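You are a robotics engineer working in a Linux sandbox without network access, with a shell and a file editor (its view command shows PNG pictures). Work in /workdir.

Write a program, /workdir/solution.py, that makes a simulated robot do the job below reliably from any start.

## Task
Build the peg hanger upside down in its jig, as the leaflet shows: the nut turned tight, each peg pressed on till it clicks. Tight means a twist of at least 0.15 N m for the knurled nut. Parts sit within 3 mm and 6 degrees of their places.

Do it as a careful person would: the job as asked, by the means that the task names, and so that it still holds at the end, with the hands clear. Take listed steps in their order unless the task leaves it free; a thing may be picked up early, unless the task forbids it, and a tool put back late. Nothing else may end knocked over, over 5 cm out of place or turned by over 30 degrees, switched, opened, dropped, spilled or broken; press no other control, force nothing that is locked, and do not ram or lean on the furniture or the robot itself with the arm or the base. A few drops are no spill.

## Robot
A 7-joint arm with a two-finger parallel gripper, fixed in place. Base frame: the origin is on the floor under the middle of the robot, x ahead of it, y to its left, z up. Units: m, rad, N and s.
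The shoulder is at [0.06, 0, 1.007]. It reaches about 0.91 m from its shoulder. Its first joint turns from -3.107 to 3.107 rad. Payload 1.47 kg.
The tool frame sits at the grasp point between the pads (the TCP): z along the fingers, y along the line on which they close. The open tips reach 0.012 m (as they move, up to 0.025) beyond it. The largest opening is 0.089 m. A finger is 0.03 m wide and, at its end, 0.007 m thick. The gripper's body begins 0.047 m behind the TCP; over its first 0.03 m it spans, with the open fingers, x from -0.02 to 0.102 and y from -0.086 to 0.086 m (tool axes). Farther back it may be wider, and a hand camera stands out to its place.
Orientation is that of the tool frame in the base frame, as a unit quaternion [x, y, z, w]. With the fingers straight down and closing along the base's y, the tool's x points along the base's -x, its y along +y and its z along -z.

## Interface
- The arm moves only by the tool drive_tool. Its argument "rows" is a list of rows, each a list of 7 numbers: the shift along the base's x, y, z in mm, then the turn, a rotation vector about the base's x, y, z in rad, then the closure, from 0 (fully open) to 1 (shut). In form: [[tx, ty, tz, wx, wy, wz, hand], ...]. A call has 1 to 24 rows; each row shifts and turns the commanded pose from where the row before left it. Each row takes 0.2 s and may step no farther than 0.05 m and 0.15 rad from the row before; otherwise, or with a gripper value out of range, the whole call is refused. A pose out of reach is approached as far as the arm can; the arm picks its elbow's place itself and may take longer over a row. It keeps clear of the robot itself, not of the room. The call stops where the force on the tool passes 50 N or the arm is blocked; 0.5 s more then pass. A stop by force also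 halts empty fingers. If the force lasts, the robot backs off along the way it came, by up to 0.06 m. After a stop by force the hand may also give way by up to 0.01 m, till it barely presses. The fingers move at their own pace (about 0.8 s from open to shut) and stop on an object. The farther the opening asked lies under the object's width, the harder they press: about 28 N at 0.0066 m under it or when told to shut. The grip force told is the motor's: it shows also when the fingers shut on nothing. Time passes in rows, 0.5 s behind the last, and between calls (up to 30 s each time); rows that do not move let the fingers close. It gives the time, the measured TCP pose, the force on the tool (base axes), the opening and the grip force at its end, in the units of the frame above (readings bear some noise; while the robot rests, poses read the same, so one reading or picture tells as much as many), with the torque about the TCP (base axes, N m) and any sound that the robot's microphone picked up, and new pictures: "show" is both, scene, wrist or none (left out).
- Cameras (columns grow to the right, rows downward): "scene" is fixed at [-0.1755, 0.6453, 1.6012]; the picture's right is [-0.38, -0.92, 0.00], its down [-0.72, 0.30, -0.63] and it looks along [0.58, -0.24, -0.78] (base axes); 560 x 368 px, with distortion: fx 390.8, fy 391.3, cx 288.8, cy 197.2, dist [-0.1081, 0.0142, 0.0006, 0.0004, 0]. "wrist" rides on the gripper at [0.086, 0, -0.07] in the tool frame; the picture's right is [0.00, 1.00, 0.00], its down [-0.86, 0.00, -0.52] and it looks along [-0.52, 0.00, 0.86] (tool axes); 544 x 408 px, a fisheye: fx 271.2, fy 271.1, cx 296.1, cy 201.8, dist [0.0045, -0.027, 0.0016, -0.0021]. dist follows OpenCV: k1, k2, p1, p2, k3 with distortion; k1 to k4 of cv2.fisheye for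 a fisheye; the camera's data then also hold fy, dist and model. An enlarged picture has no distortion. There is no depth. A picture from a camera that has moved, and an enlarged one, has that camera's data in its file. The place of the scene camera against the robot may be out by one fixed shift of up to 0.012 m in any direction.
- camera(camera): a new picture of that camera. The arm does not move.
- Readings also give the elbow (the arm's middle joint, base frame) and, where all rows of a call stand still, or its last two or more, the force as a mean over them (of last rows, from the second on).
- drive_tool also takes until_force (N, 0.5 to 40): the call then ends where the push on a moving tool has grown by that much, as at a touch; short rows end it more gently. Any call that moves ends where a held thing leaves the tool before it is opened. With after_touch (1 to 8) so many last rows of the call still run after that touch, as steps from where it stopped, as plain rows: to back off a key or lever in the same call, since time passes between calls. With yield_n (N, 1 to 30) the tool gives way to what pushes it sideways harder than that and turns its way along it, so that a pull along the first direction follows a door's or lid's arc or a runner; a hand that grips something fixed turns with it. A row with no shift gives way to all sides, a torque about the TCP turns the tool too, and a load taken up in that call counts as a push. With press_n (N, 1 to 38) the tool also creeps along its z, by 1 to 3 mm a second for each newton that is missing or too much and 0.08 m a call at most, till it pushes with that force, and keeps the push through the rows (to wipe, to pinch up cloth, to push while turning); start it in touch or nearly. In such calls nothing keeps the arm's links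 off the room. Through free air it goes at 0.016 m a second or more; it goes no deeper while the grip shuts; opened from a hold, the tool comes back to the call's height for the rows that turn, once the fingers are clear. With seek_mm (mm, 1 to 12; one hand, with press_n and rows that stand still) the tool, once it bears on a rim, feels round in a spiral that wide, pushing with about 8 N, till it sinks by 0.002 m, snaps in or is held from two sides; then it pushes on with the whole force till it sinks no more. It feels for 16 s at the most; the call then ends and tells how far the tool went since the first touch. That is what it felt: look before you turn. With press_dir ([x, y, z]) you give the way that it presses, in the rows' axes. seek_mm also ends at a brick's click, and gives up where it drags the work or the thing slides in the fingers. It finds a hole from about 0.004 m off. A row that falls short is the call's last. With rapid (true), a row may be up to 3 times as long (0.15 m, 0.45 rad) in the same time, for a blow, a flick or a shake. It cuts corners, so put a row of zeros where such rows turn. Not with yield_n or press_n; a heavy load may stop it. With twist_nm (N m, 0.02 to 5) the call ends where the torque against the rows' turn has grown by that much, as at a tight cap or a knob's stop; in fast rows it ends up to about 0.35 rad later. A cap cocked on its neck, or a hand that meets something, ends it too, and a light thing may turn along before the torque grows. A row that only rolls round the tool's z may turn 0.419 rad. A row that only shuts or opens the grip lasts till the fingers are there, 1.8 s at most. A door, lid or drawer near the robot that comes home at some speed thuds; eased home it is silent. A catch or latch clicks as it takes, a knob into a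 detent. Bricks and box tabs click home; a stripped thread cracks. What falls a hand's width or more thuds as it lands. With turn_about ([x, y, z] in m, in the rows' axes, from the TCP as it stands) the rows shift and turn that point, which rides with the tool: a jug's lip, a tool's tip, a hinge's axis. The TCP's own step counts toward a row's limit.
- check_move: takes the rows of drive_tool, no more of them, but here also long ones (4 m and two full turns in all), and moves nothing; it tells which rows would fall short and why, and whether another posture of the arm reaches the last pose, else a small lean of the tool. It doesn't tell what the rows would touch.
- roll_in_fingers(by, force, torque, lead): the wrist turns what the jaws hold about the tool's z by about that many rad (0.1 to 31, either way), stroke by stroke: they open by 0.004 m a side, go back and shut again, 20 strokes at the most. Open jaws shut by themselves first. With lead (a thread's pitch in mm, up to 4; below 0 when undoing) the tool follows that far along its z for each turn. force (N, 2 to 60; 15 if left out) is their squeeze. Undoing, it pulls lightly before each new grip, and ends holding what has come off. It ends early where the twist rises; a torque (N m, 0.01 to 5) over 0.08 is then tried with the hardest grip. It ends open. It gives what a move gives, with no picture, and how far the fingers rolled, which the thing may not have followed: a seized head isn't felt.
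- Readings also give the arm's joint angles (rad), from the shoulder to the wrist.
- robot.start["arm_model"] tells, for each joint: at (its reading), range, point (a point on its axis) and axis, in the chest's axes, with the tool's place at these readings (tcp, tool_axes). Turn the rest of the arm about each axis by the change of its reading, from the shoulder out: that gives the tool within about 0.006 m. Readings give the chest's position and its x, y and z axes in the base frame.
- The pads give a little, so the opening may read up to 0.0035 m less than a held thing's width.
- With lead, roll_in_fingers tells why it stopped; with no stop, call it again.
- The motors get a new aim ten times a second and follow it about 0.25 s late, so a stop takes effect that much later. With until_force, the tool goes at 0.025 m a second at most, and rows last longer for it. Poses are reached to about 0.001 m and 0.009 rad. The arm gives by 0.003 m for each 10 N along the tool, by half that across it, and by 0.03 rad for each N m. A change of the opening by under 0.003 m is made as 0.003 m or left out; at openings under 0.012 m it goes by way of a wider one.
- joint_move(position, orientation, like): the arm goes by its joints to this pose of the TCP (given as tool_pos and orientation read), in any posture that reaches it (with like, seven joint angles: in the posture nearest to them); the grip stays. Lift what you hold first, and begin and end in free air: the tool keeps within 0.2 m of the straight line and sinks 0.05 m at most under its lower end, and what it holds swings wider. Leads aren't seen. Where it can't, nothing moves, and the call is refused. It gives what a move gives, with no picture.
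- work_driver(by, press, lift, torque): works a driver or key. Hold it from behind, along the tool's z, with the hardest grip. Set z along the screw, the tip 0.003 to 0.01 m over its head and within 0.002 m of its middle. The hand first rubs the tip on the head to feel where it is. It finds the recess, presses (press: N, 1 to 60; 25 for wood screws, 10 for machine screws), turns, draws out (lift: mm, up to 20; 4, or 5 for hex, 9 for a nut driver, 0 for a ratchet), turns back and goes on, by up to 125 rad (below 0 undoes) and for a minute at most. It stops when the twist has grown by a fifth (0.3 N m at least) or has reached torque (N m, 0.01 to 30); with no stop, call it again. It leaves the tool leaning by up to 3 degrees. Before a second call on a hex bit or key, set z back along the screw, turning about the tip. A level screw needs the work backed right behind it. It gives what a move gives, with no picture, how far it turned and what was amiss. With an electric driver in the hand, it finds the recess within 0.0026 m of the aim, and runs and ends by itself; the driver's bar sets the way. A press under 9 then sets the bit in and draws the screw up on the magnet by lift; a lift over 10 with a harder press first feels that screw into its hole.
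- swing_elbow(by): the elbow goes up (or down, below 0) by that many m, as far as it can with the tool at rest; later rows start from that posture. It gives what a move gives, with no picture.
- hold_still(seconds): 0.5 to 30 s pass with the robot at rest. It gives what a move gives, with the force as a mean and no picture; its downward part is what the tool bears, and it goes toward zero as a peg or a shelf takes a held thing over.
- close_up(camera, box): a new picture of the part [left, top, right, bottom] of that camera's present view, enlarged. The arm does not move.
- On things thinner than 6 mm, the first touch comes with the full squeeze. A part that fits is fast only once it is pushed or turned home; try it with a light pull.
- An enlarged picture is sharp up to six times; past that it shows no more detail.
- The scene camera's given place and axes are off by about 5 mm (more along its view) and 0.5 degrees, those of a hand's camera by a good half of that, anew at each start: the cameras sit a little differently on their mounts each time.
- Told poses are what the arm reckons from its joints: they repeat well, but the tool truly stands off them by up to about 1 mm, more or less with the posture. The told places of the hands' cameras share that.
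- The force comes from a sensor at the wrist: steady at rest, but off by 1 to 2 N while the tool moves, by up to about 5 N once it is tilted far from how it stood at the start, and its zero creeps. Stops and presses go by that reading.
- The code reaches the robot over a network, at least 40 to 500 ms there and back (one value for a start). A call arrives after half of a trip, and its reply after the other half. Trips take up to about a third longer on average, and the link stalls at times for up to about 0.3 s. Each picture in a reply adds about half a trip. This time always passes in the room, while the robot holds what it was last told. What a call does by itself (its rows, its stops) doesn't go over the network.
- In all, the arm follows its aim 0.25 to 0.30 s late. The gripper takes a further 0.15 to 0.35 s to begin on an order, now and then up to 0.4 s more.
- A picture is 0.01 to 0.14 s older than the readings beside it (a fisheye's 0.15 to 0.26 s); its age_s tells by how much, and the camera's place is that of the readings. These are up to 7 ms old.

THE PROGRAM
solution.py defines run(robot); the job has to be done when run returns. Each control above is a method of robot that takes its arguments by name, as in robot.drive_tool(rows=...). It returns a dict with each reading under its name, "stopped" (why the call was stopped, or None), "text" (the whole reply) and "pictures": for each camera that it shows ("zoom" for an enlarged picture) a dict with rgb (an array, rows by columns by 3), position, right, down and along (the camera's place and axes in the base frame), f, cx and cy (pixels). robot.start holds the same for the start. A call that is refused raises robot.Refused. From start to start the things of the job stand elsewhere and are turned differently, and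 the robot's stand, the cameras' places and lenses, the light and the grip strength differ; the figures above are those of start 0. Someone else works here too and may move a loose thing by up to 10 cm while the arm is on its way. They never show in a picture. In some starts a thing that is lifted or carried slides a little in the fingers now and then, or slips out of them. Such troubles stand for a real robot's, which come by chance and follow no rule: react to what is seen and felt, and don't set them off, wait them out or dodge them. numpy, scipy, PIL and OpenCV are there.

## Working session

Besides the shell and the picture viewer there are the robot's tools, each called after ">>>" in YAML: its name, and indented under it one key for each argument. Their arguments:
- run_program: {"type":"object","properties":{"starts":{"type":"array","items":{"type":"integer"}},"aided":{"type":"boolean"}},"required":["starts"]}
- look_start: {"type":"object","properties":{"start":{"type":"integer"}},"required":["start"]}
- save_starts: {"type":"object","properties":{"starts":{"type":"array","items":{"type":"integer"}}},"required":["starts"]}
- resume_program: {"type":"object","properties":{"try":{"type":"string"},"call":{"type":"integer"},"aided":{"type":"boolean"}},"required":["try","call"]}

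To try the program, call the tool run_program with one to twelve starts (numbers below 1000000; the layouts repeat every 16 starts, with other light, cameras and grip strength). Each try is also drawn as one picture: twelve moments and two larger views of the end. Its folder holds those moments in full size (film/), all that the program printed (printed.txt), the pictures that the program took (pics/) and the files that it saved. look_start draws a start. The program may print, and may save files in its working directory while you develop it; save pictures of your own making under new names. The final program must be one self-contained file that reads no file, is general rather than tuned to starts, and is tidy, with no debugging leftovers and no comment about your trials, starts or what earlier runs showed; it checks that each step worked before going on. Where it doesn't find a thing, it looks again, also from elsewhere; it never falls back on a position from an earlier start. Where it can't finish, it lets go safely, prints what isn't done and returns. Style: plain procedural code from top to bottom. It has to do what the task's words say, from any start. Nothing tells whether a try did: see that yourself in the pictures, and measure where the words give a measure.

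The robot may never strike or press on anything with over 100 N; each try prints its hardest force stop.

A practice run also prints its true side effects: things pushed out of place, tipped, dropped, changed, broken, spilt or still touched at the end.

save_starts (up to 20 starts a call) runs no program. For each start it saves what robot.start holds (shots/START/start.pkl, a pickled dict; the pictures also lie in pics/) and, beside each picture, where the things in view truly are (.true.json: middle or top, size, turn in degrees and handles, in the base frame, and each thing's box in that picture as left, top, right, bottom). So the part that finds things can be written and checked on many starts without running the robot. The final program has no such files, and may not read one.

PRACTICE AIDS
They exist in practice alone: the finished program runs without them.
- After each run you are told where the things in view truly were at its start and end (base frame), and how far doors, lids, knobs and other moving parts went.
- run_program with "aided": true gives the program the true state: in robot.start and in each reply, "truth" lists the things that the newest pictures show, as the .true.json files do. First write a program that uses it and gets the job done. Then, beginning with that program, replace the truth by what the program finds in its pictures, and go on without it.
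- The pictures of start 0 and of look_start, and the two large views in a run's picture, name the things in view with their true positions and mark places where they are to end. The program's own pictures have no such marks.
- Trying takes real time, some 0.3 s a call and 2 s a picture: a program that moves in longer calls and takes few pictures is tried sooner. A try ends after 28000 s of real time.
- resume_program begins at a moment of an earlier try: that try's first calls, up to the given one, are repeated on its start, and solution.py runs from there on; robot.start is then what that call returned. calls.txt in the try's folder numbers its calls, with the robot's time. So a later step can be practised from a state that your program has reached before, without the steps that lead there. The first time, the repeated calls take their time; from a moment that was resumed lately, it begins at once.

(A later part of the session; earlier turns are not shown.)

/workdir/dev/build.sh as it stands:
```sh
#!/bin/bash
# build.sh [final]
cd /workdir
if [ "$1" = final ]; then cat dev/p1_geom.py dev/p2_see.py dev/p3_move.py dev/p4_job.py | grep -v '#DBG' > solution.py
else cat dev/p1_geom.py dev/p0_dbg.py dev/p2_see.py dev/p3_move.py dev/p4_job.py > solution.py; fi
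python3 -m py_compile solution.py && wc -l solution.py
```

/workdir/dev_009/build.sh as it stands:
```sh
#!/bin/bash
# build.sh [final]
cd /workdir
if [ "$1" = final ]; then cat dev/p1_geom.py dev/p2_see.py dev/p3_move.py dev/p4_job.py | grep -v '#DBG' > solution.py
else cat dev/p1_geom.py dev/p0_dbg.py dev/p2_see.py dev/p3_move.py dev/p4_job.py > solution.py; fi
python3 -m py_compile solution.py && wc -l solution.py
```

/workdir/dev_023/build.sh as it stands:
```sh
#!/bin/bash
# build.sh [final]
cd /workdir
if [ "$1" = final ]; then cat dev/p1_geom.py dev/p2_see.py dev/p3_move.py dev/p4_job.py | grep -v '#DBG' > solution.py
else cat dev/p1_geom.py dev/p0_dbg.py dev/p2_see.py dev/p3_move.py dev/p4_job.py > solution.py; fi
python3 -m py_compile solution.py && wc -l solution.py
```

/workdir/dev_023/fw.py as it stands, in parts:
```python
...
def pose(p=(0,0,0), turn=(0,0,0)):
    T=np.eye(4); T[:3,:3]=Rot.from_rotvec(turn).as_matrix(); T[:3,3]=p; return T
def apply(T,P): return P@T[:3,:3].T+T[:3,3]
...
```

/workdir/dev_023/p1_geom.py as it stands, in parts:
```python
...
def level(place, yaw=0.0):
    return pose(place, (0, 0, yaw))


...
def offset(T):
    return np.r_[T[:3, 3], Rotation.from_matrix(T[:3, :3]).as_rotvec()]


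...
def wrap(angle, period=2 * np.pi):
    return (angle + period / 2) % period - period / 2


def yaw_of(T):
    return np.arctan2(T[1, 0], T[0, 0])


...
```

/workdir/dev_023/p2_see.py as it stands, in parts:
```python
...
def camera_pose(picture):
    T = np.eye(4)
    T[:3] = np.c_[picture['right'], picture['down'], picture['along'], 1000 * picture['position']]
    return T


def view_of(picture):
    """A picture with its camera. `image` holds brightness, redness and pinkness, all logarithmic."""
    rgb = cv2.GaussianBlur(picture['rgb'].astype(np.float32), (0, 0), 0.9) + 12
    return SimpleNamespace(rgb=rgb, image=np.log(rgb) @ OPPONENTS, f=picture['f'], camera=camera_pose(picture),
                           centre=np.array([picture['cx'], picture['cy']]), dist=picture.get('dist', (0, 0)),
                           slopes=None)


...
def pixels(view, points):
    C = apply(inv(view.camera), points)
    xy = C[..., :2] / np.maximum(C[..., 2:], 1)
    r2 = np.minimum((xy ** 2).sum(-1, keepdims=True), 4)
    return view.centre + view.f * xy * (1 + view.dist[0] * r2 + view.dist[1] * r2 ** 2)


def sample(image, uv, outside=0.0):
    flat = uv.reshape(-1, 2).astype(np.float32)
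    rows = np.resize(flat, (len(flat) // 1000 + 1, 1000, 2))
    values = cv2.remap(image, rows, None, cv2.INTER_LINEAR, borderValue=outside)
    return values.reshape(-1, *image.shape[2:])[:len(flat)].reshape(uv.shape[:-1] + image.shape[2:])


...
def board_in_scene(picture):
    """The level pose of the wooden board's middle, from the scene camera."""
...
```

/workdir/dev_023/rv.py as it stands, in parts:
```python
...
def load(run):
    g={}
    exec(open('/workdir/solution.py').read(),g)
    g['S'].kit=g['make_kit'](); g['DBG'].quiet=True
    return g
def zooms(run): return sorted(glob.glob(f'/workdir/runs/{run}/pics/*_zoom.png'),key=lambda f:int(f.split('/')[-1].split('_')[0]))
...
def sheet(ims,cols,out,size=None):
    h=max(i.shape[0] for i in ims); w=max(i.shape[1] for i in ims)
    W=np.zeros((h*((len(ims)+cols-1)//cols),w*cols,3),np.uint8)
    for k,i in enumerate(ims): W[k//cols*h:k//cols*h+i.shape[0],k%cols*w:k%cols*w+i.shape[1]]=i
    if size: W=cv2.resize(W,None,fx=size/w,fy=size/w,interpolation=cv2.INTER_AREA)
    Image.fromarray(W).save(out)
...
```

View /workdir/pics/ends.png

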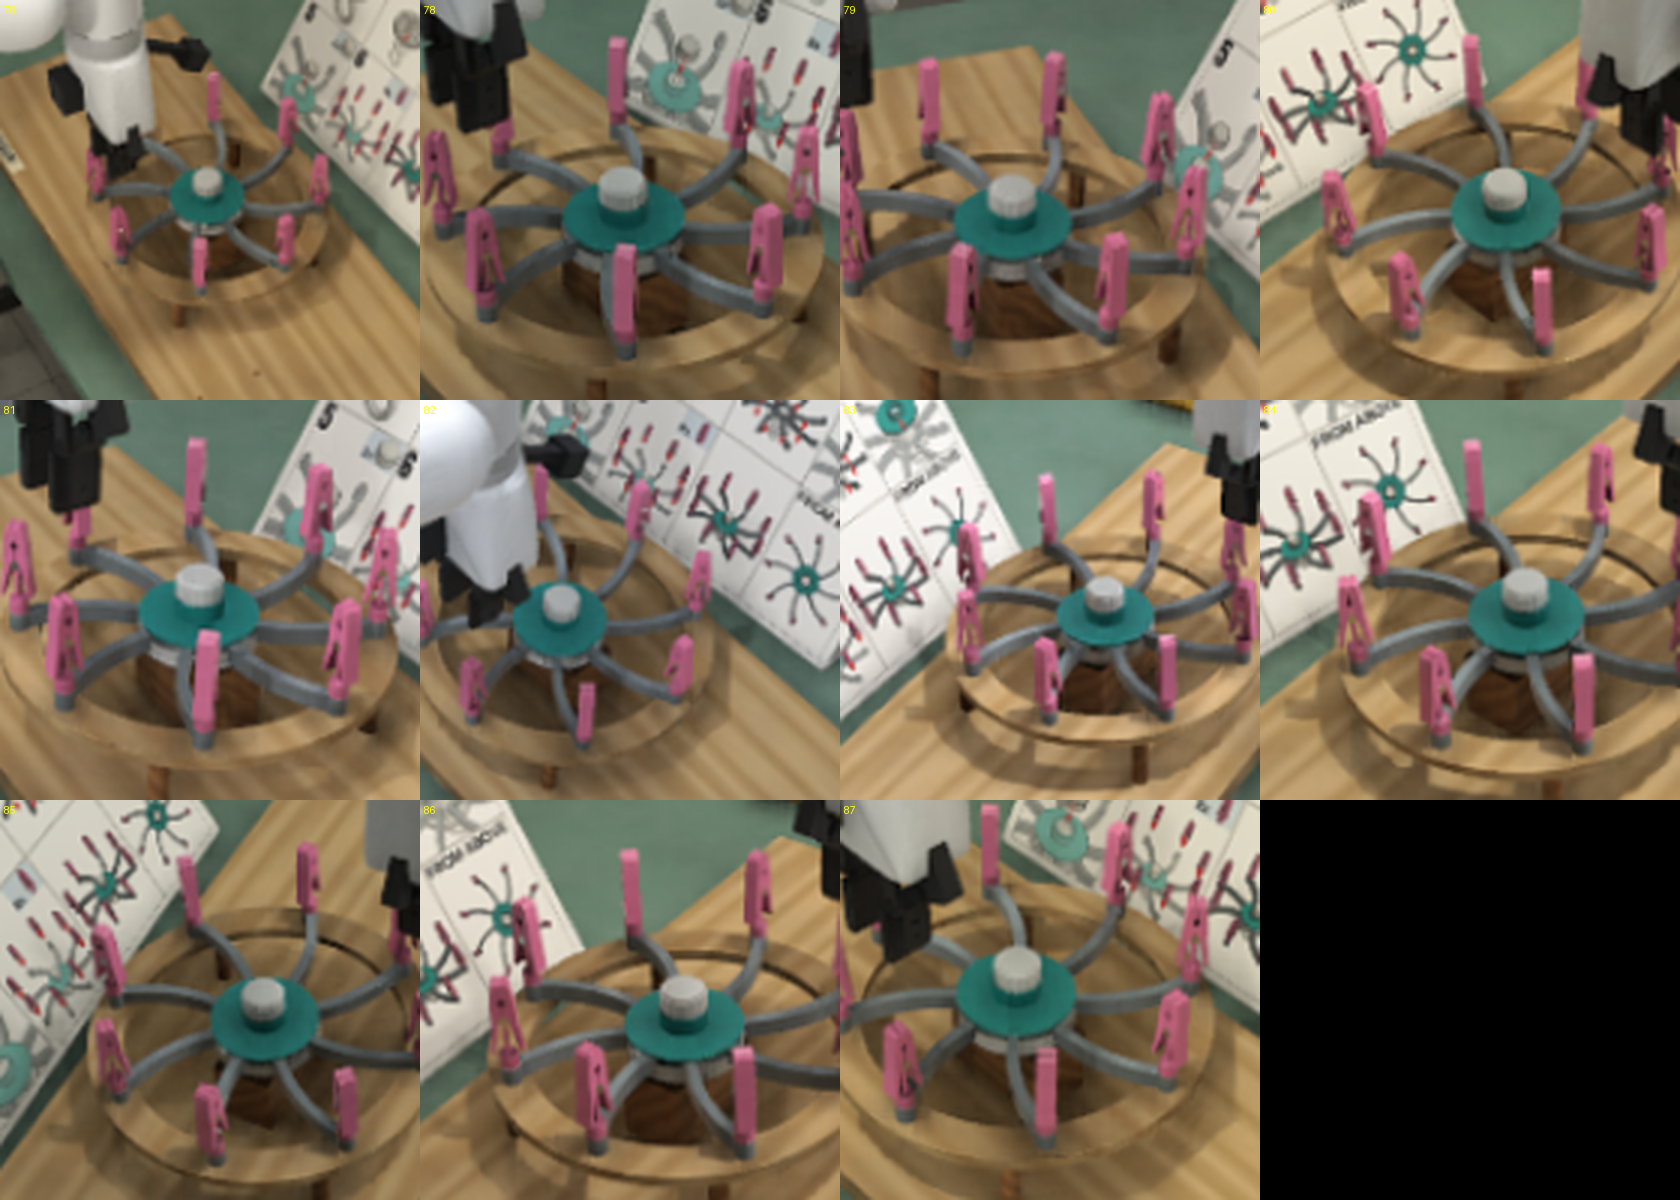

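View /workdir/pics/a.png

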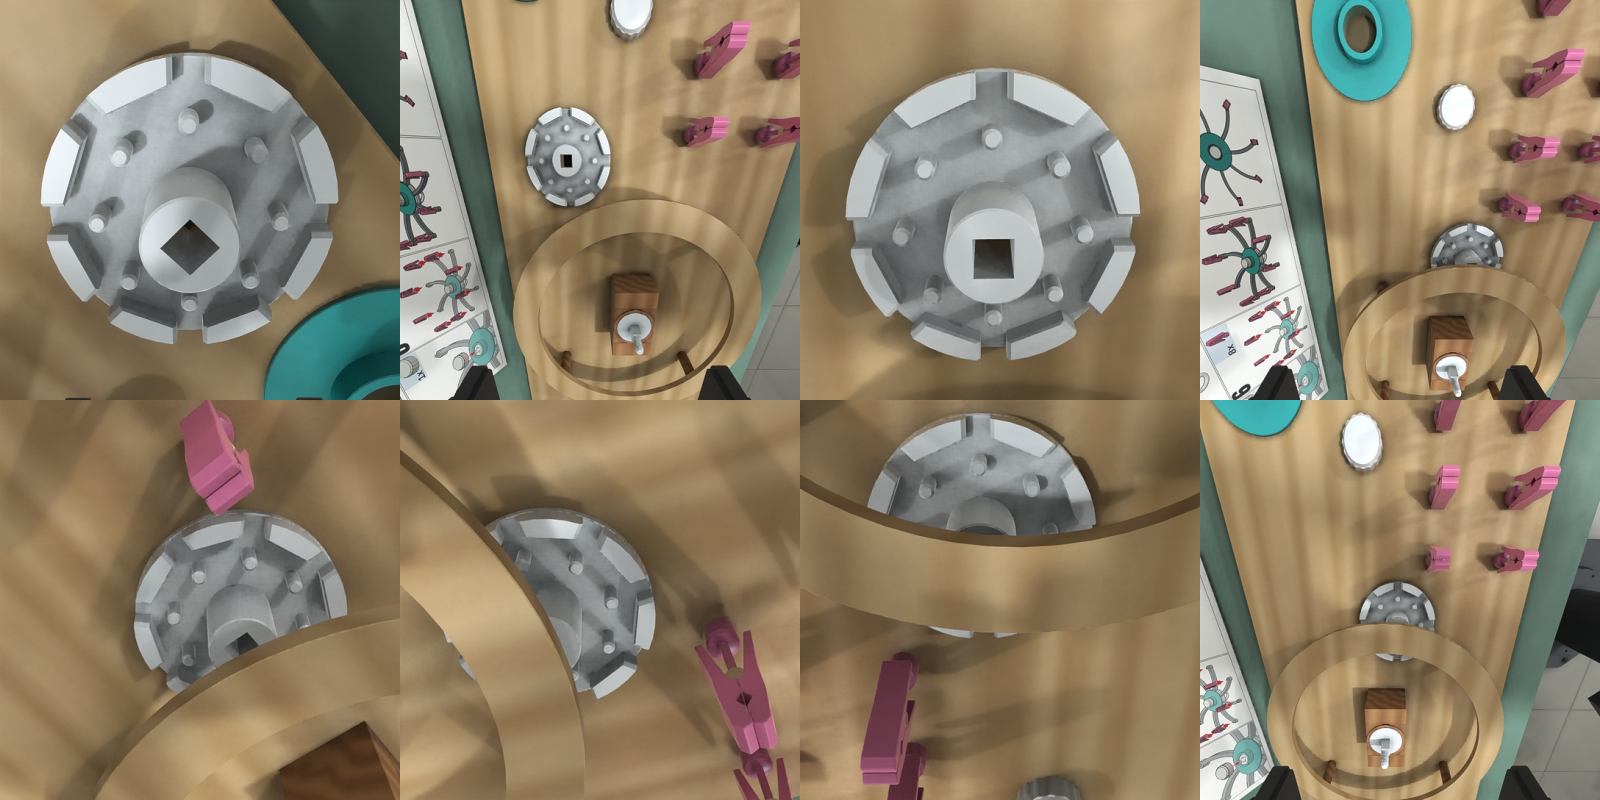

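```bash
cd /workdir; cp solution.py /workdir/good_023.py; awk '{print $1,$2,$4}' runs/023_start79/calls.txt | grep -n 'close_up\|roll' | awk '{printf "%s:%s ", $2, substr($3,1,1)}'; echo; python3 - <<'EOF'
import sys; sys.path.insert(0,'dev')
from rv import *
Z=zooms('023_start79')
ims=[]
for n,z in enumerate(Z[6:106],7):
    im=cv2.resize(np.array(Image.open(z).convert('RGB')),(160,160),interpolation=cv2.INTER_AREA); cv2.putText(im,str(n),(2,12),0,.45,(255,255,0)); ims.append(im)
sheet(ims,10,'pics/a.png')
EOF
```

```text
8.2:c 11.0:c 14.7:c 18.5:c 22.5:c 26.2:c 33.9:c 47.9:c 54.4:c 67.8:c 71.2:c 74.7:c 78.5:c 82.2:c 84.0:c 87.7:c 91.4:c 105.0:c 108.8:c 112.5:c 124.5:c 128.2:c 131.9:c 152.0:c 161.3:c 170.8:c 177.3:c 192.9:c 196.3:c 200.6:c 204.3:c 208.1:c 214.7:c 218.4:c 222.2:c 225.7:c 229.4:c 233.3:c 248.1:c 251.1:c 257.8:c 262.1:c 279.8:c 292.6:c 296.3:c 300.1:c 302.6:c 306.3:c 310.0:c 320.1:c 323.8:c 327.6:c 329.8:c 333.5:c 337.2:c 339.4:c 343.1:c 346.9:c 350.6:c 354.4:c 358.2:c 364.7:c 374.1:c 382.5:c 390.7:c 395.4:c 403.6:c 411.0:c 415.1:c 423.4:c 430.9:c 434.7:c 442.9:c 450.6:c 454.8:c 468.5:c 476.8:c 486.6:c 499.1:c 506.9:c 515.6:c 526.8:c 534.7:c 542.1:c 551.8:c 559.8:c 563.7:c 572.4:c 586.1:c 589.5:c 597.8:c 667.4:r 730.6:r 766.2:r 767.6:c 771.4:c 781.8:c 798.7:c 808.2:c 827.0:c 838.6:c 857.2:c 866.2:c 881.9:c 893.1:c 908.6:c 920.6:c 937.5:c 948.0:c 964.6:c 968.6:c 979.6:c 
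```

View /workdir/pics/a.png

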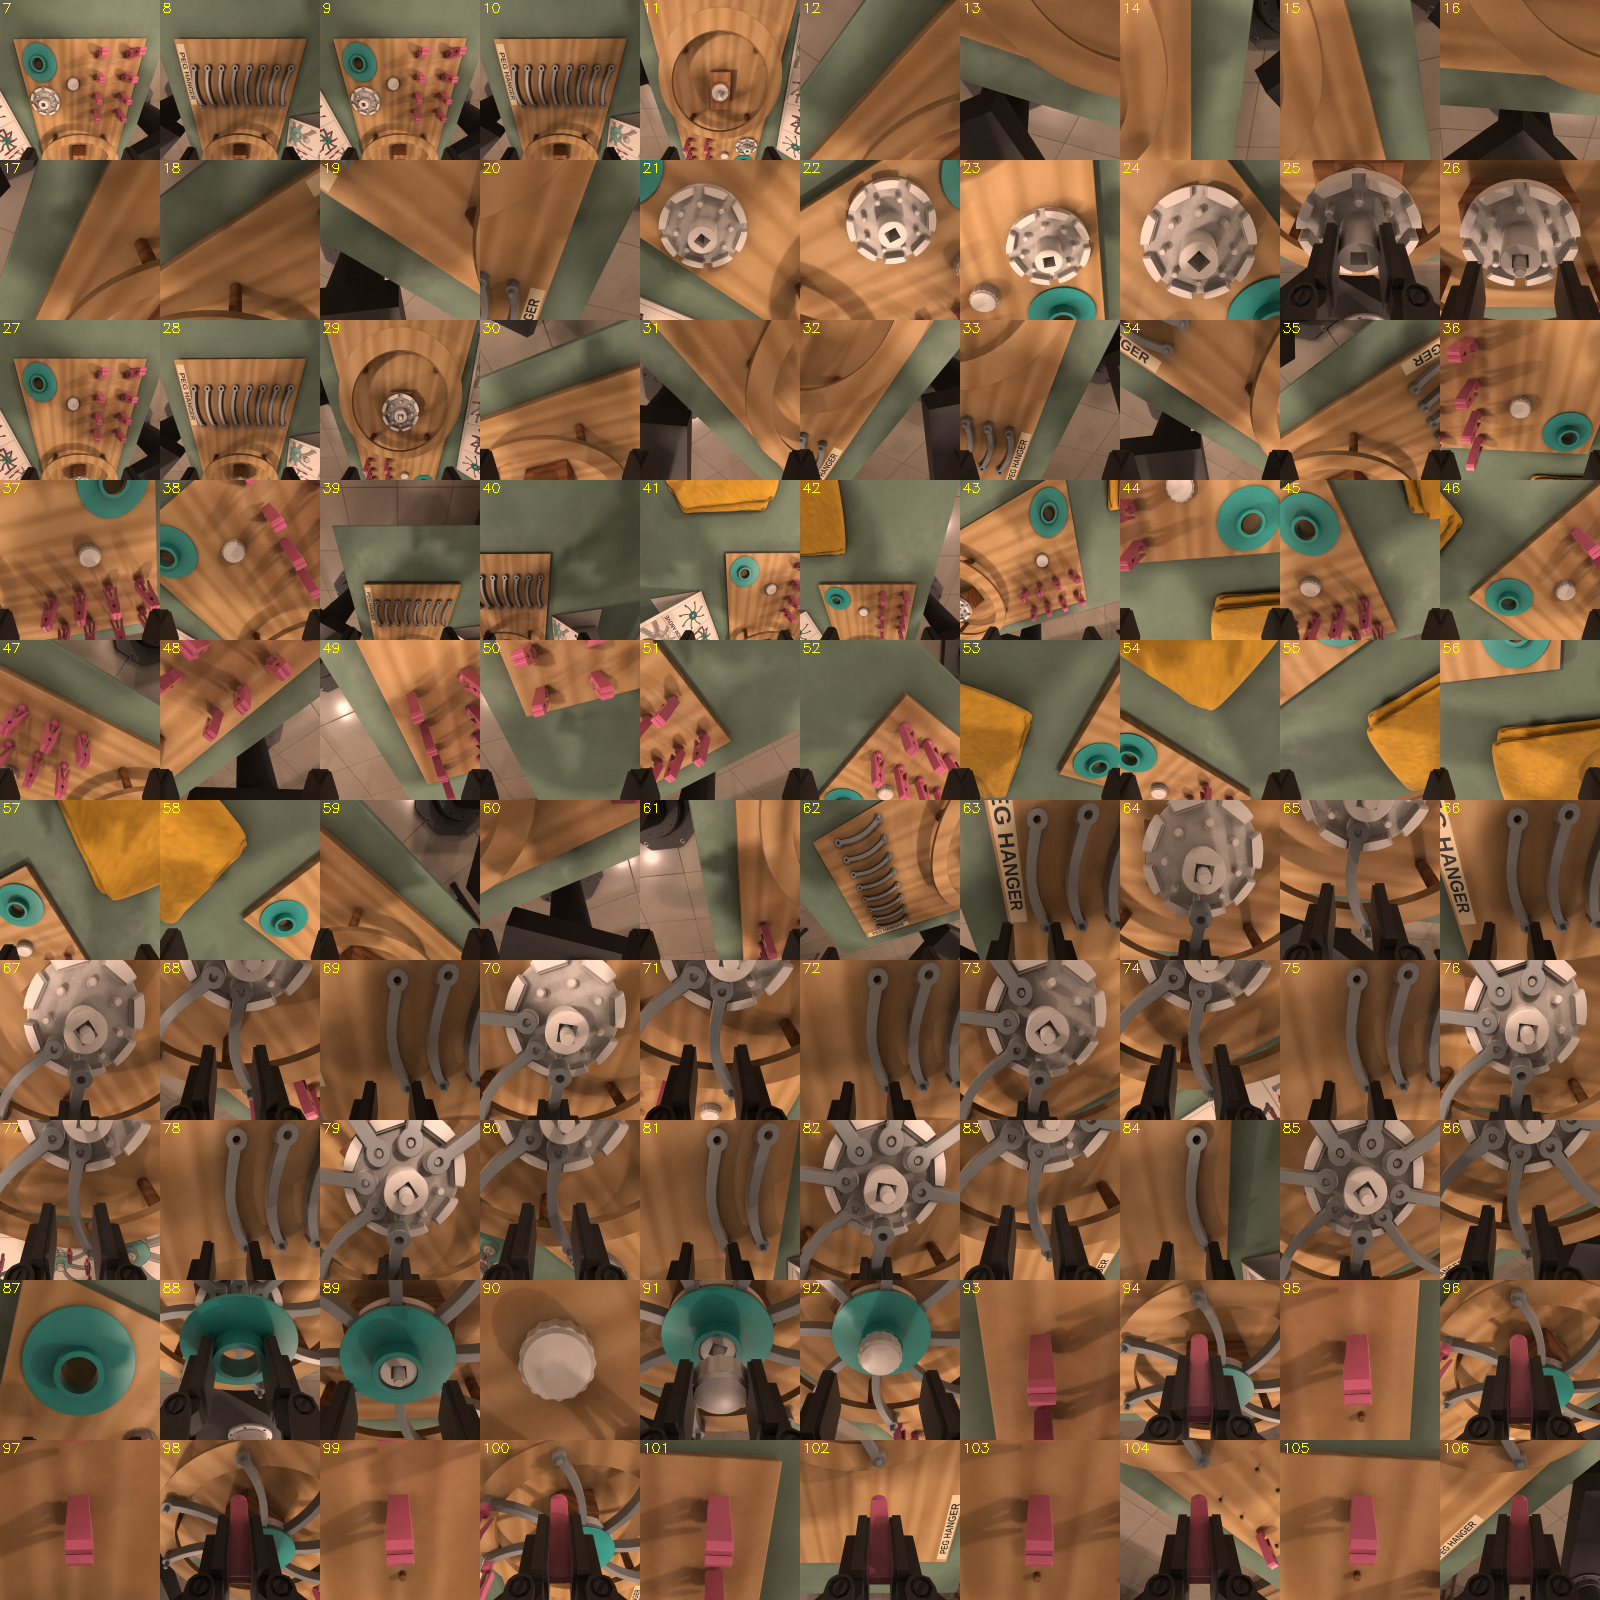

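```bash
cd /workdir; ls shots | tr '\n' ' '; ls shots/$(ls shots | head -1) shots/$(ls shots | head -1)/pics; cat runs/023_start79/pics/$(ls runs/023_start79/pics | grep zoom.json | head -1); python3 - <<'EOF'
import sys; sys.path.insert(0,'dev')
from rv import *
O=np.float32([[1 / 3, 1, 1], [1 / 3, 0, -2], [1 / 3, -1, 1]])
for s in range(76,88):
    Z=zooms(f'023_start{s}')
    out=[]
    for n in (0,6,7):
        im=np.log(cv2.GaussianBlur(np.array(Image.open(Z[n]).convert('RGB')).astype(np.float32),(0,0),1.3)+12)@O
        _,red,pink=im.transpose(2,0,1)
        w=(red > 0.22) & (red < 1.0) & (np.abs(pink + 0.15) < 0.2)
        c=im[200:340,200:340].reshape(-1,3)
        out.append(f'est {np.median(red[w]):.2f} ({w.mean():.2f}) centre {np.median(c,0).round(2)}')
    print(s,*out)
EOF
```

```text
0 1 10 11 12 13 14 15 2 3 4 5 6 7 8 9 shots/0:
pics
start.pkl

shots/0/pics:
000_scene.json
000_scene.png
000_scene.true.json
000_wrist.json
000_wrist.png
000_wrist.true.json
{"position": [0.4259, 0.3456, 1.1385], "right": [0.6842, -0.7293, 0.0017], "down": [-0.6262, -0.5862, 0.5142], "along": [-0.374, -0.3529, -0.8577], "f": 418.8, "cx": 270.7, "cy": 481.4, "age_s": 0.216}76 est 0.58 (0.71) centre [ 4.64  0.58 -0.13] est 0.57 (0.38) centre [ 4.74  0.57 -0.14] est 0.55 (0.42) centre [ 4.25  0.5  -0.14]
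77 est 0.45 (0.78) centre [ 4.86  0.45 -0.08] est 0.45 (0.37) centre [ 4.88  0.45 -0.12] est 0.43 (0.40) centre [ 4.82  0.37 -0.11]
78 est 0.54 (0.74) centre [ 4.55  0.56 -0.13] est 0.53 (0.37) centre [ 4.78  0.52 -0.14] est 0.52 (0.42) centre [ 4.28  0.48 -0.14]
79 est 0.80 (0.94) centre [ 4.65  0.81 -0.03] est 0.34 (0.86) centre [ 4.77  0.81 -0.04] est 0.39 (0.93) centre [ 4.48  0.74 -0.03]
80 est 0.58 (0.77) centre [ 4.99  0.56 -0.14] est 0.57 (0.38) centre [ 4.74  0.58 -0.16] est 0.55 (0.42) centre [ 4.82  0.5  -0.14]
81 est 0.50 (0.76) centre [ 4.76  0.53 -0.05] est 0.49 (0.38) centre [ 4.96  0.48 -0.12] est 0.47 (0.41) centre [ 4.52  0.43 -0.1 ]
82 est 0.52 (0.82) centre [ 4.68  0.54 -0.03] est 0.52 (0.37) centre [ 4.62  0.52 -0.1 ] est 0.50 (0.41) centre [ 4.65  0.45 -0.08]
83 est 0.52 (0.76) centre [ 5.1   0.51 -0.07] est 0.50 (0.38) centre [ 5.13  0.5  -0.09] est 0.49 (0.42) centre [ 4.71  0.45 -0.08]
84 est 0.43 (0.77) centre [ 4.8   0.44 -0.16] est 0.42 (0.37) centre [ 4.78  0.42 -0.18] est 0.41 (0.39) centre [ 4.8   0.36 -0.17]
85 est 0.50 (0.77) centre [ 4.67  0.5  -0.09] est 0.50 (0.37) centre [ 4.71  0.5  -0.14] est 0.47 (0.40) centre [ 4.56  0.42 -0.12]
86 est 0.57 (0.83) centre [ 4.76  0.57 -0.05] est 0.57 (0.38) centre [ 4.72  0.56 -0.13] est 0.54 (0.42) centre [ 4.59  0.49 -0.11]
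87 est 0.58 (0.78) centre [ 4.84  0.59 -0.11] est 0.58 (0.39) centre [ 4.72  0.58 -0.17] est 0.55 (0.43) centre [ 4.68  0.51 -0.15]
```

>>> save_starts:
  starts: [200,201,202,203,204,205,206,207,208,209,210,211,212,213,214,215,216,217,218,79]

```text
shots/200: start.pkl, pics/000_scene.true.json, pics/000_wrist.true.json
shots/201: start.pkl, pics/000_scene.true.json, pics/000_wrist.true.json
shots/202: start.pkl, pics/000_scene.true.json, pics/000_wrist.true.json
shots/203: start.pkl, pics/000_scene.true.json, pics/000_wrist.true.json
shots/204: start.pkl, pics/000_scene.true.json, pics/000_wrist.true.json
shots/205: start.pkl, pics/000_scene.true.json, pics/000_wrist.true.json
shots/206: start.pkl, pics/000_scene.true.json, pics/000_wrist.true.json
shots/207: start.pkl, pics/000_scene.true.json, pics/000_wrist.true.json
shots/208: start.pkl, pics/000_scene.true.json, pics/000_wrist.true.json
shots/209: start.pkl, pics/000_scene.true.json, pics/000_wrist.true.json
shots/210: start.pkl, pics/000_scene.true.json, pics/000_wrist.true.json
shots/211: start.pkl, pics/000_scene.true.json, pics/000_wrist.true.json
shots/212: start.pkl, pics/000_scene.true.json, pics/000_wrist.true.json
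shots/213: start.pkl, pics/000_scene.true.json, pics/000_wrist.true.json
shots/214: start.pkl, pics/000_scene.true.json, pics/000_wrist.true.json
shots/215: start.pkl, pics/000_scene.true.json, pics/000_wrist.true.json
shots/216: start.pkl, pics/000_scene.true.json, pics/000_wrist.true.json
shots/217: start.pkl, pics/000_scene.true.json, pics/000_wrist.true.json
shots/218: start.pkl, pics/000_scene.true.json, pics/000_wrist.true.json
shots/79: start.pkl, pics/000_scene.true.json, pics/000_wrist.true.json
```

>>> save_starts:
  starts: [220,221,222,223,224,225,226,227,228,229,230,231,232,233,234,235,236,237,238,239]

```text
shots/220: start.pkl, pics/000_scene.true.json, pics/000_wrist.true.json
shots/221: start.pkl, pics/000_scene.true.json, pics/000_wrist.true.json
shots/222: start.pkl, pics/000_scene.true.json, pics/000_wrist.true.json
shots/223: start.pkl, pics/000_scene.true.json, pics/000_wrist.true.json
shots/224: start.pkl, pics/000_scene.true.json, pics/000_wrist.true.json
shots/225: start.pkl, pics/000_scene.true.json, pics/000_wrist.true.json
shots/226: start.pkl, pics/000_scene.true.json, pics/000_wrist.true.json
shots/227: start.pkl, pics/000_scene.true.json, pics/000_wrist.true.json
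shots/228: start.pkl, pics/000_scene.true.json, pics/000_wrist.true.json
shots/229: start.pkl, pics/000_scene.true.json, pics/000_wrist.true.json
shots/230: start.pkl, pics/000_scene.true.json, pics/000_wrist.true.json
shots/231: start.pkl, pics/000_scene.true.json, pics/000_wrist.true.json
shots/232: start.pkl, pics/000_scene.true.json, pics/000_wrist.true.json
shots/233: start.pkl, pics/000_scene.true.json, pics/000_wrist.true.json
shots/234: start.pkl, pics/000_scene.true.json, pics/000_wrist.true.json
shots/235: start.pkl, pics/000_scene.true.json, pics/000_wrist.true.json
shots/236: start.pkl, pics/000_scene.true.json, pics/000_wrist.true.json
shots/237: start.pkl, pics/000_scene.true.json, pics/000_wrist.true.json
shots/238: start.pkl, pics/000_scene.true.json, pics/000_wrist.true.json
shots/239: start.pkl, pics/000_scene.true.json, pics/000_wrist.true.json
```

>>> save_starts:
  starts: [240,241,242,243,244,245,246,247,248,249,250,251,252,253,254,255,256,257,258,259]

```text
shots/240: start.pkl, pics/000_scene.true.json, pics/000_wrist.true.json
shots/241: start.pkl, pics/000_scene.true.json, pics/000_wrist.true.json
shots/242: start.pkl, pics/000_scene.true.json, pics/000_wrist.true.json
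shots/243: start.pkl, pics/000_scene.true.json, pics/000_wrist.true.json
shots/244: start.pkl, pics/000_scene.true.json, pics/000_wrist.true.json
shots/245: start.pkl, pics/000_scene.true.json, pics/000_wrist.true.json
shots/246: start.pkl, pics/000_scene.true.json, pics/000_wrist.true.json
shots/247: start.pkl, pics/000_scene.true.json, pics/000_wrist.true.json
shots/248: start.pkl, pics/000_scene.true.json, pics/000_wrist.true.json
shots/249: start.pkl, pics/000_scene.true.json, pics/000_wrist.true.json
shots/250: start.pkl, pics/000_scene.true.json, pics/000_wrist.true.json
shots/251: start.pkl, pics/000_scene.true.json, pics/000_wrist.true.json
shots/252: start.pkl, pics/000_scene.true.json, pics/000_wrist.true.json
shots/253: start.pkl, pics/000_scene.true.json, pics/000_wrist.true.json
shots/254: start.pkl, pics/000_scene.true.json, pics/000_wrist.true.json
shots/255: start.pkl, pics/000_scene.true.json, pics/000_wrist.true.json
shots/256: start.pkl, pics/000_scene.true.json, pics/000_wrist.true.json
shots/257: start.pkl, pics/000_scene.true.json, pics/000_wrist.true.json
shots/258: start.pkl, pics/000_scene.true.json, pics/000_wrist.true.json
shots/259: start.pkl, pics/000_scene.true.json, pics/000_wrist.true.json
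```

>>> save_starts:
  starts: [260,261,262,263,264,265,266,267,268,269,270,271,272,273,274,275,276,277,278,279]

```text
shots/260: start.pkl, pics/000_scene.true.json, pics/000_wrist.true.json
shots/261: start.pkl, pics/000_scene.true.json, pics/000_wrist.true.json
shots/262: start.pkl, pics/000_scene.true.json, pics/000_wrist.true.json
shots/263: start.pkl, pics/000_scene.true.json, pics/000_wrist.true.json
shots/264: start.pkl, pics/000_scene.true.json, pics/000_wrist.true.json
shots/265: start.pkl, pics/000_scene.true.json, pics/000_wrist.true.json
shots/266: start.pkl, pics/000_scene.true.json, pics/000_wrist.true.json
shots/267: start.pkl, pics/000_scene.true.json, pics/000_wrist.true.json
shots/268: start.pkl, pics/000_scene.true.json, pics/000_wrist.true.json
shots/269: start.pkl, pics/000_scene.true.json, pics/000_wrist.true.json
shots/270: start.pkl, pics/000_scene.true.json, pics/000_wrist.true.json
shots/271: start.pkl, pics/000_scene.true.json, pics/000_wrist.true.json
shots/272: start.pkl, pics/000_scene.true.json, pics/000_wrist.true.json
shots/273: start.pkl, pics/000_scene.true.json, pics/000_wrist.true.json
shots/274: start.pkl, pics/000_scene.true.json, pics/000_wrist.true.json
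shots/275: start.pkl, pics/000_scene.true.json, pics/000_wrist.true.json
shots/276: start.pkl, pics/000_scene.true.json, pics/000_wrist.true.json
shots/277: start.pkl, pics/000_scene.true.json, pics/000_wrist.true.json
shots/278: start.pkl, pics/000_scene.true.json, pics/000_wrist.true.json
shots/279: start.pkl, pics/000_scene.true.json, pics/000_wrist.true.json
```

>>> save_starts:
  starts: [280,281,282,283,284,285,286,287,288,289,290,291,292,293,294,295,296,297,298,299]

```text
shots/280: start.pkl, pics/000_scene.true.json, pics/000_wrist.true.json
shots/281: start.pkl, pics/000_scene.true.json, pics/000_wrist.true.json
shots/282: start.pkl, pics/000_scene.true.json, pics/000_wrist.true.json
shots/283: start.pkl, pics/000_scene.true.json, pics/000_wrist.true.json
shots/284: start.pkl, pics/000_scene.true.json, pics/000_wrist.true.json
shots/285: start.pkl, pics/000_scene.true.json, pics/000_wrist.true.json
shots/286: start.pkl, pics/000_scene.true.json, pics/000_wrist.true.json
shots/287: start.pkl, pics/000_scene.true.json, pics/000_wrist.true.json
shots/288: start.pkl, pics/000_scene.true.json, pics/000_wrist.true.json
shots/289: start.pkl, pics/000_scene.true.json, pics/000_wrist.true.json
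shots/290: start.pkl, pics/000_scene.true.json, pics/000_wrist.true.json
shots/291: start.pkl, pics/000_scene.true.json, pics/000_wrist.true.json
shots/292: start.pkl, pics/000_scene.true.json, pics/000_wrist.true.json
shots/293: start.pkl, pics/000_scene.true.json, pics/000_wrist.true.json
shots/294: start.pkl, pics/000_scene.true.json, pics/000_wrist.true.json
shots/295: start.pkl, pics/000_scene.true.json, pics/000_wrist.true.json
shots/296: start.pkl, pics/000_scene.true.json, pics/000_wrist.true.json
shots/297: start.pkl, pics/000_scene.true.json, pics/000_wrist.true.json
shots/298: start.pkl, pics/000_scene.true.json, pics/000_wrist.true.json
shots/299: start.pkl, pics/000_scene.true.json, pics/000_wrist.true.json
```

```bash
cd /workdir; python3 - <<'EOF'
import json,glob
import sys; sys.path.insert(0,'dev')
from rv import *
print(open('shots/79/pics/000_scene.true.json').read()[:700])
S=sorted(int(d.split('/')[-1]) for d in glob.glob('shots/*')); S=[s for s in S if s>=79]
ims=[]
for s in S:
    a=cv2.resize(np.array(Image.open(f'shots/{s}/pics/000_scene.png').convert('RGB')),(110,72),interpolation=cv2.INTER_AREA)
    b=cv2.resize(np.array(Image.open(f'shots/{s}/pics/000_wrist.png').convert('RGB')),(96,72),interpolation=cv2.INTER_AREA)
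    im=np.ascontiguousarray(np.hstack([a,b])); cv2.putText(im,str(s),(2,10),0,.38,(255,255,0)); ims.append(im)
sheet(ims,8,'pics/a.png')
EOF
```

```text
{"time_s": 0.0, "things": [{"name": "slotted hub", "centre": [0.607, 0.258, 0.777], "size": [0.084, 0.084, 0.033], "yaw": -45.0, "tilt": 0, "foot_top_z": [0.761, 0.794], "box": [371, 257, 412, 291]}, {"name": "curved hanger arm", "centre": [0.285, 0.619, 0.772], "size": [0.11, 0.04, 0.022], "yaw": -58.0, "tilt": 0, "foot_top_z": [0.761, 0.783], "box": [313, 145, 331, 169]}, {"name": "curved hanger arm", "centre": [0.261, 0.594, 0.772], "size": [0.11, 0.04, 0.022], "yaw": -58.0, "tilt": 0, "foot_top_z": [0.761, 0.783], "box": [303, 147, 319, 169]}, {"name": "curved hanger arm", "centre": [0.236, 0.569, 0.772], "size": [0.11, 0.04, 0.022], "yaw": -58.0, "tilt": 0, "foot_top_z": [0.761, 0.783],
```

View /workdir/pics/a.png

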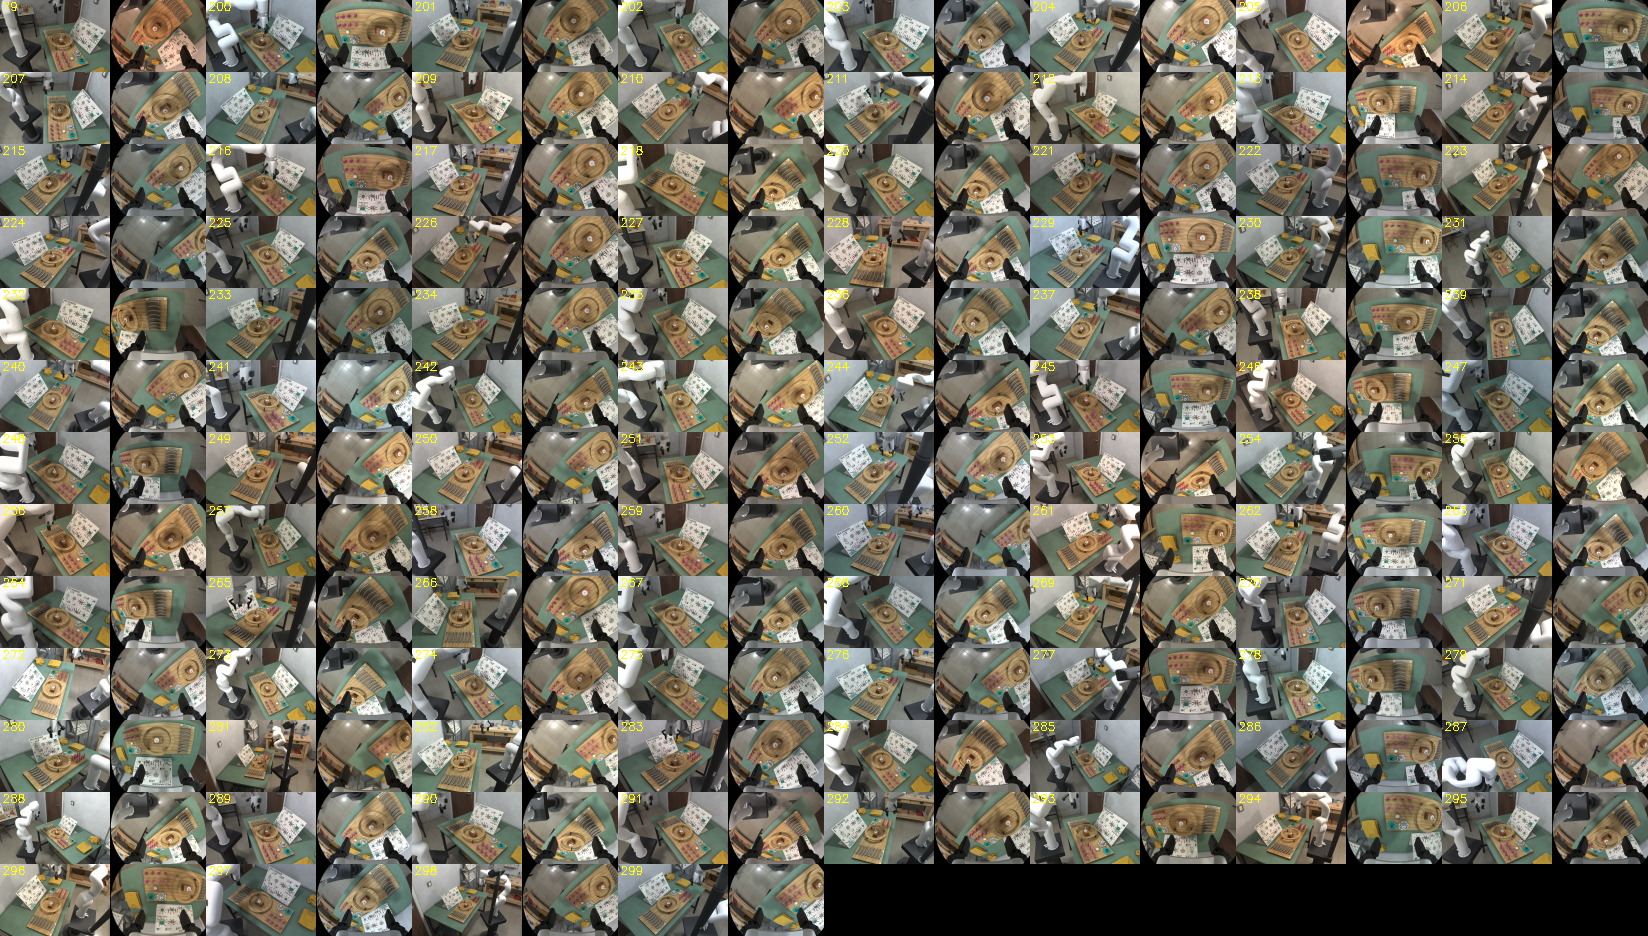

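```bash
cd /workdir; dev/build.sh; cat > dev/t_cast.py <<'EOF'
import sys; sys.path.insert(0,'/workdir/dev')
from rv import *
g=load(0); S=g['S']
globals().update({k:v for k,v in g.items() if k not in globals()})
def true_board(s):
    th=json.load(open(f'/workdir/shots/{s}/pics/000_scene.true.json'))['things']+json.load(open(f'/workdir/shots/{s}/pics/000_wrist.true.json'))['things']
    for name,uv in (('slotted hub',(222,102)),('clamp disc',(320,102)),('hanger hook',(0,0)),('knurled nut',(272,18))):
        for t in th:
            if t['name']==name:
                a=np.radians(t['yaw']); return level((*(1000*np.array(t['centre'][:2])),761),a)@pose((-uv[0],-uv[1],0))
def fish(pic,P):
    C=apply(inv(camera_pose(pic)),P); r=np.hypot(C[:,0],C[:,1]); th=np.arctan2(r,C[:,2]); k=pic['dist']
    return np.c_[pic['cx'],pic['cy']]+C[:,:2]/r[:,None]*(pic['f']*th*(1+k[0]*th**2+k[1]*th**4))[:,None]
if __name__=='__main__':
  for s in sorted(int(d.split('/')[-1]) for d in glob.glob('/workdir/shots/*'))[int(sys.argv[1])::int(sys.argv[2])]:
    st=pickle.load(open(f'/workdir/shots/{s}/start.pkl','rb')); B=true_board(s)
    P=apply(B,[(u,v,0) for u in range(-180,181,10) for v in range(-140,141,10)])
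    sc,wr=st['pictures']['scene'],st['pictures']['wrist']
    v=view_of(sc); cs=np.median(sample(v.image,pixels(v,P)),0)
    w=view_of(wr); cw=sample(w.image,fish(wr,P)); cw=np.median(cw[cw[:,0]>3.6],0)
    T=board_in_scene(sc); d=offset(inv(B)@level(T[:3,3],yaw_of(B)+wrap(yaw_of(T)-yaw_of(B),np.pi)))
    print(s,'scene',*cs.round(2),'wrist',*cw.round(2),'err',*d[:3].round(),round(np.degrees(d[5]),1),flush=True)
EOF
(python3 dev/t_cast.py 0 2 > /tmp/c0.txt & python3 dev/t_cast.py 1 2 > /tmp/c1.txt; wait); cat /tmp/c0.txt /tmp/c1.txt > /tmp/c.txt; wc -l /tmp/c.txt; echo worst err; awk '{e=sqrt($11^2+$12^2); if(e>30||$13^2>900||$14^2>16) print}' /tmp/c.txt; for k in 4 5 8 9; do echo col $k; sort -g -k$k,$k /tmp/c.txt | awk -v k=$k '{a[NR]=$1":"$k} END{for(i=1;i<=5;i++)printf "%s ",a[i]; printf "... %s ... ",a[int(NR/2)]; for(i=NR-9;i<=NR;i++)printf "%s ",a[i]; print ""}'; done
```

```text
1570 solution.py
116 /tmp/c.txt
worst err
2 scene 4.8 0.51 -0.17 wrist 4.9 0.54 -0.16 err 25.0 -30.0 21.0 -0.4
4 scene 4.89 0.5 -0.14 wrist 4.82 0.58 -0.12 err -4.0 -9.0 46.0 -0.4
10 scene 4.73 0.65 -0.2 wrist 4.9 0.56 -0.19 err 18.0 -30.0 21.0 2.5
79 scene 4.63 0.56 -0.15 wrist 4.75 0.82 -0.06 err 32.0 -1.0 21.0 -0.4
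213 scene 4.76 0.49 -0.16 wrist 4.94 0.54 -0.14 err 25.0 -30.0 21.0 1.7
217 scene 4.83 0.53 -0.11 wrist 4.83 0.55 -0.13 err -32.0 -8.0 21.0 -0.4
226 scene 4.66 0.65 -0.13 wrist 4.82 0.56 -0.15 err 46.0 -249.0 -129.0 -3.2
236 scene 4.85 0.63 -0.14 wrist 4.89 0.47 -0.17 err 10.0 -30.0 21.0 -0.4
242 scene 4.79 0.52 -0.17 wrist 4.83 0.54 -0.16 err 11.0 -30.0 21.0 -0.4
246 scene 4.82 0.67 -0.12 wrist 4.88 0.6 -0.14 err -75.0 -260.0 -129.0 -1.2
256 scene 4.7 0.7 -0.13 wrist 4.85 0.66 -0.14 err -74.0 -271.0 -129.0 -0.4
258 scene 4.87 0.47 -0.11 wrist 4.93 0.47 -0.12 err 46.0 -9.0 46.0 -0.4
264 scene 4.67 0.54 -0.15 wrist 4.87 0.54 -0.16 err 15.0 -30.0 21.0 -1.2
276 scene 4.93 0.42 -0.17 wrist 4.92 0.48 -0.16 err -32.0 -23.0 21.0 -0.4
280 scene 4.89 0.53 -0.18 wrist 4.89 0.47 -0.2 err -15.0 -30.0 21.0 -1.2
288 scene 5.02 0.52 -0.16 wrist 5.14 0.55 -0.17 err 39.0 -30.0 46.0 -0.4
294 scene 4.84 0.68 -0.15 wrist 4.84 0.48 -0.2 err 555.0 -370.0 -54.0 1.7
298 scene 4.85 0.55 -0.15 wrist 4.88 0.53 -0.16 err -38.0 -15.0 46.0 -0.4
1 scene 4.74 0.52 -0.13 wrist 4.94 0.46 -0.15 err 31.0 -22.0 21.0 -0.4
5 scene 4.8 0.53 -0.1 wrist 4.75 0.52 -0.12 err 35.0 -20.0 -4.0 -1.2
204 scene 4.88 0.51 -0.16 wrist 5.03 0.53 -0.14 err -4.0 -30.0 21.0 -0.4
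212 scene 4.79 0.64 -0.2 wrist 4.98 0.63 -0.18 err -81.0 -511.0 -129.0 53.6
214 scene 4.8 0.6 -0.15 wrist 4.85 0.51 -0.14 err -15.0 -30.0 21.0 -1.2
218 scene 4.83 0.66 -0.19 wrist 5.02 0.61 -0.19 err 25.0 -22.0 46.0 -0.4
223 scene 4.77 0.65 -0.18 wrist 4.73 0.64 -0.15 err -32.0 -22.0 46.0 -0.4
231 scene 4.7 0.52 -0.18 wrist 4.77 0.48 -0.16 err 32.0 -22.0 21.0 -0.4
241 scene 4.95 0.45 -0.13 wrist 5.11 0.39 -0.16 err 38.0 -15.0 21.0 -0.4
259 scene 4.81 0.59 -0.13 wrist 4.78 0.59 -0.16 err 31.0 -15.0 21.0 -0.4
261 scene 4.92 0.66 -0.12 wrist 4.89 0.64 -0.18 err -15.0 -50.0 96.0 -1.2
265 scene 4.81 0.57 -0.16 wrist 4.75 0.55 -0.15 err -32.0 -8.0 21.0 -0.4
269 scene 4.84 0.58 -0.19 wrist 4.85 0.59 -0.18 err -32.0 -2.0 46.0 -0.4
281 scene 4.75 0.66 -0.14 wrist 4.72 0.63 -0.17 err 746.0 -460.0 96.0 85.1
285 scene 4.71 0.48 -0.15 wrist 4.82 0.53 -0.13 err 11.0 -16.0 46.0 -0.4
col 4
229:0.35 247:0.39 260:0.4 287:0.4 278:0.41 ... 275:0.53 ... 212:0.64 10:0.65 223:0.65 226:0.65 218:0.66 261:0.66 281:0.66 246:0.67 294:0.68 256:0.7 
col 5
10:-0.2 212:-0.2 243:-0.2 257:-0.2 282:-0.2 ... 237:-0.15 ... 258:-0.11 260:-0.11 270:-0.11 287:-0.11 289:-0.11 13:-0.1 297:-0.1 5:-0.1 263:-0.09 283:-0.09 
col 8
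279:0.36 241:0.39 7:0.4 297:0.41 260:0.42 ... 250:0.53 ... 14:0.64 223:0.64 253:0.64 257:0.64 261:0.64 210:0.65 255:0.66 256:0.66 205:0.78 79:0.82 
col 9
227:-0.21 247:-0.2 280:-0.2 294:-0.2 10:-0.19 ... 290:-0.16 ... 222:-0.11 251:-0.11 263:-0.11 277:-0.11 283:-0.11 287:-0.11 291:-0.11 229:-0.1 216:-0.09 79:-0.06 
```

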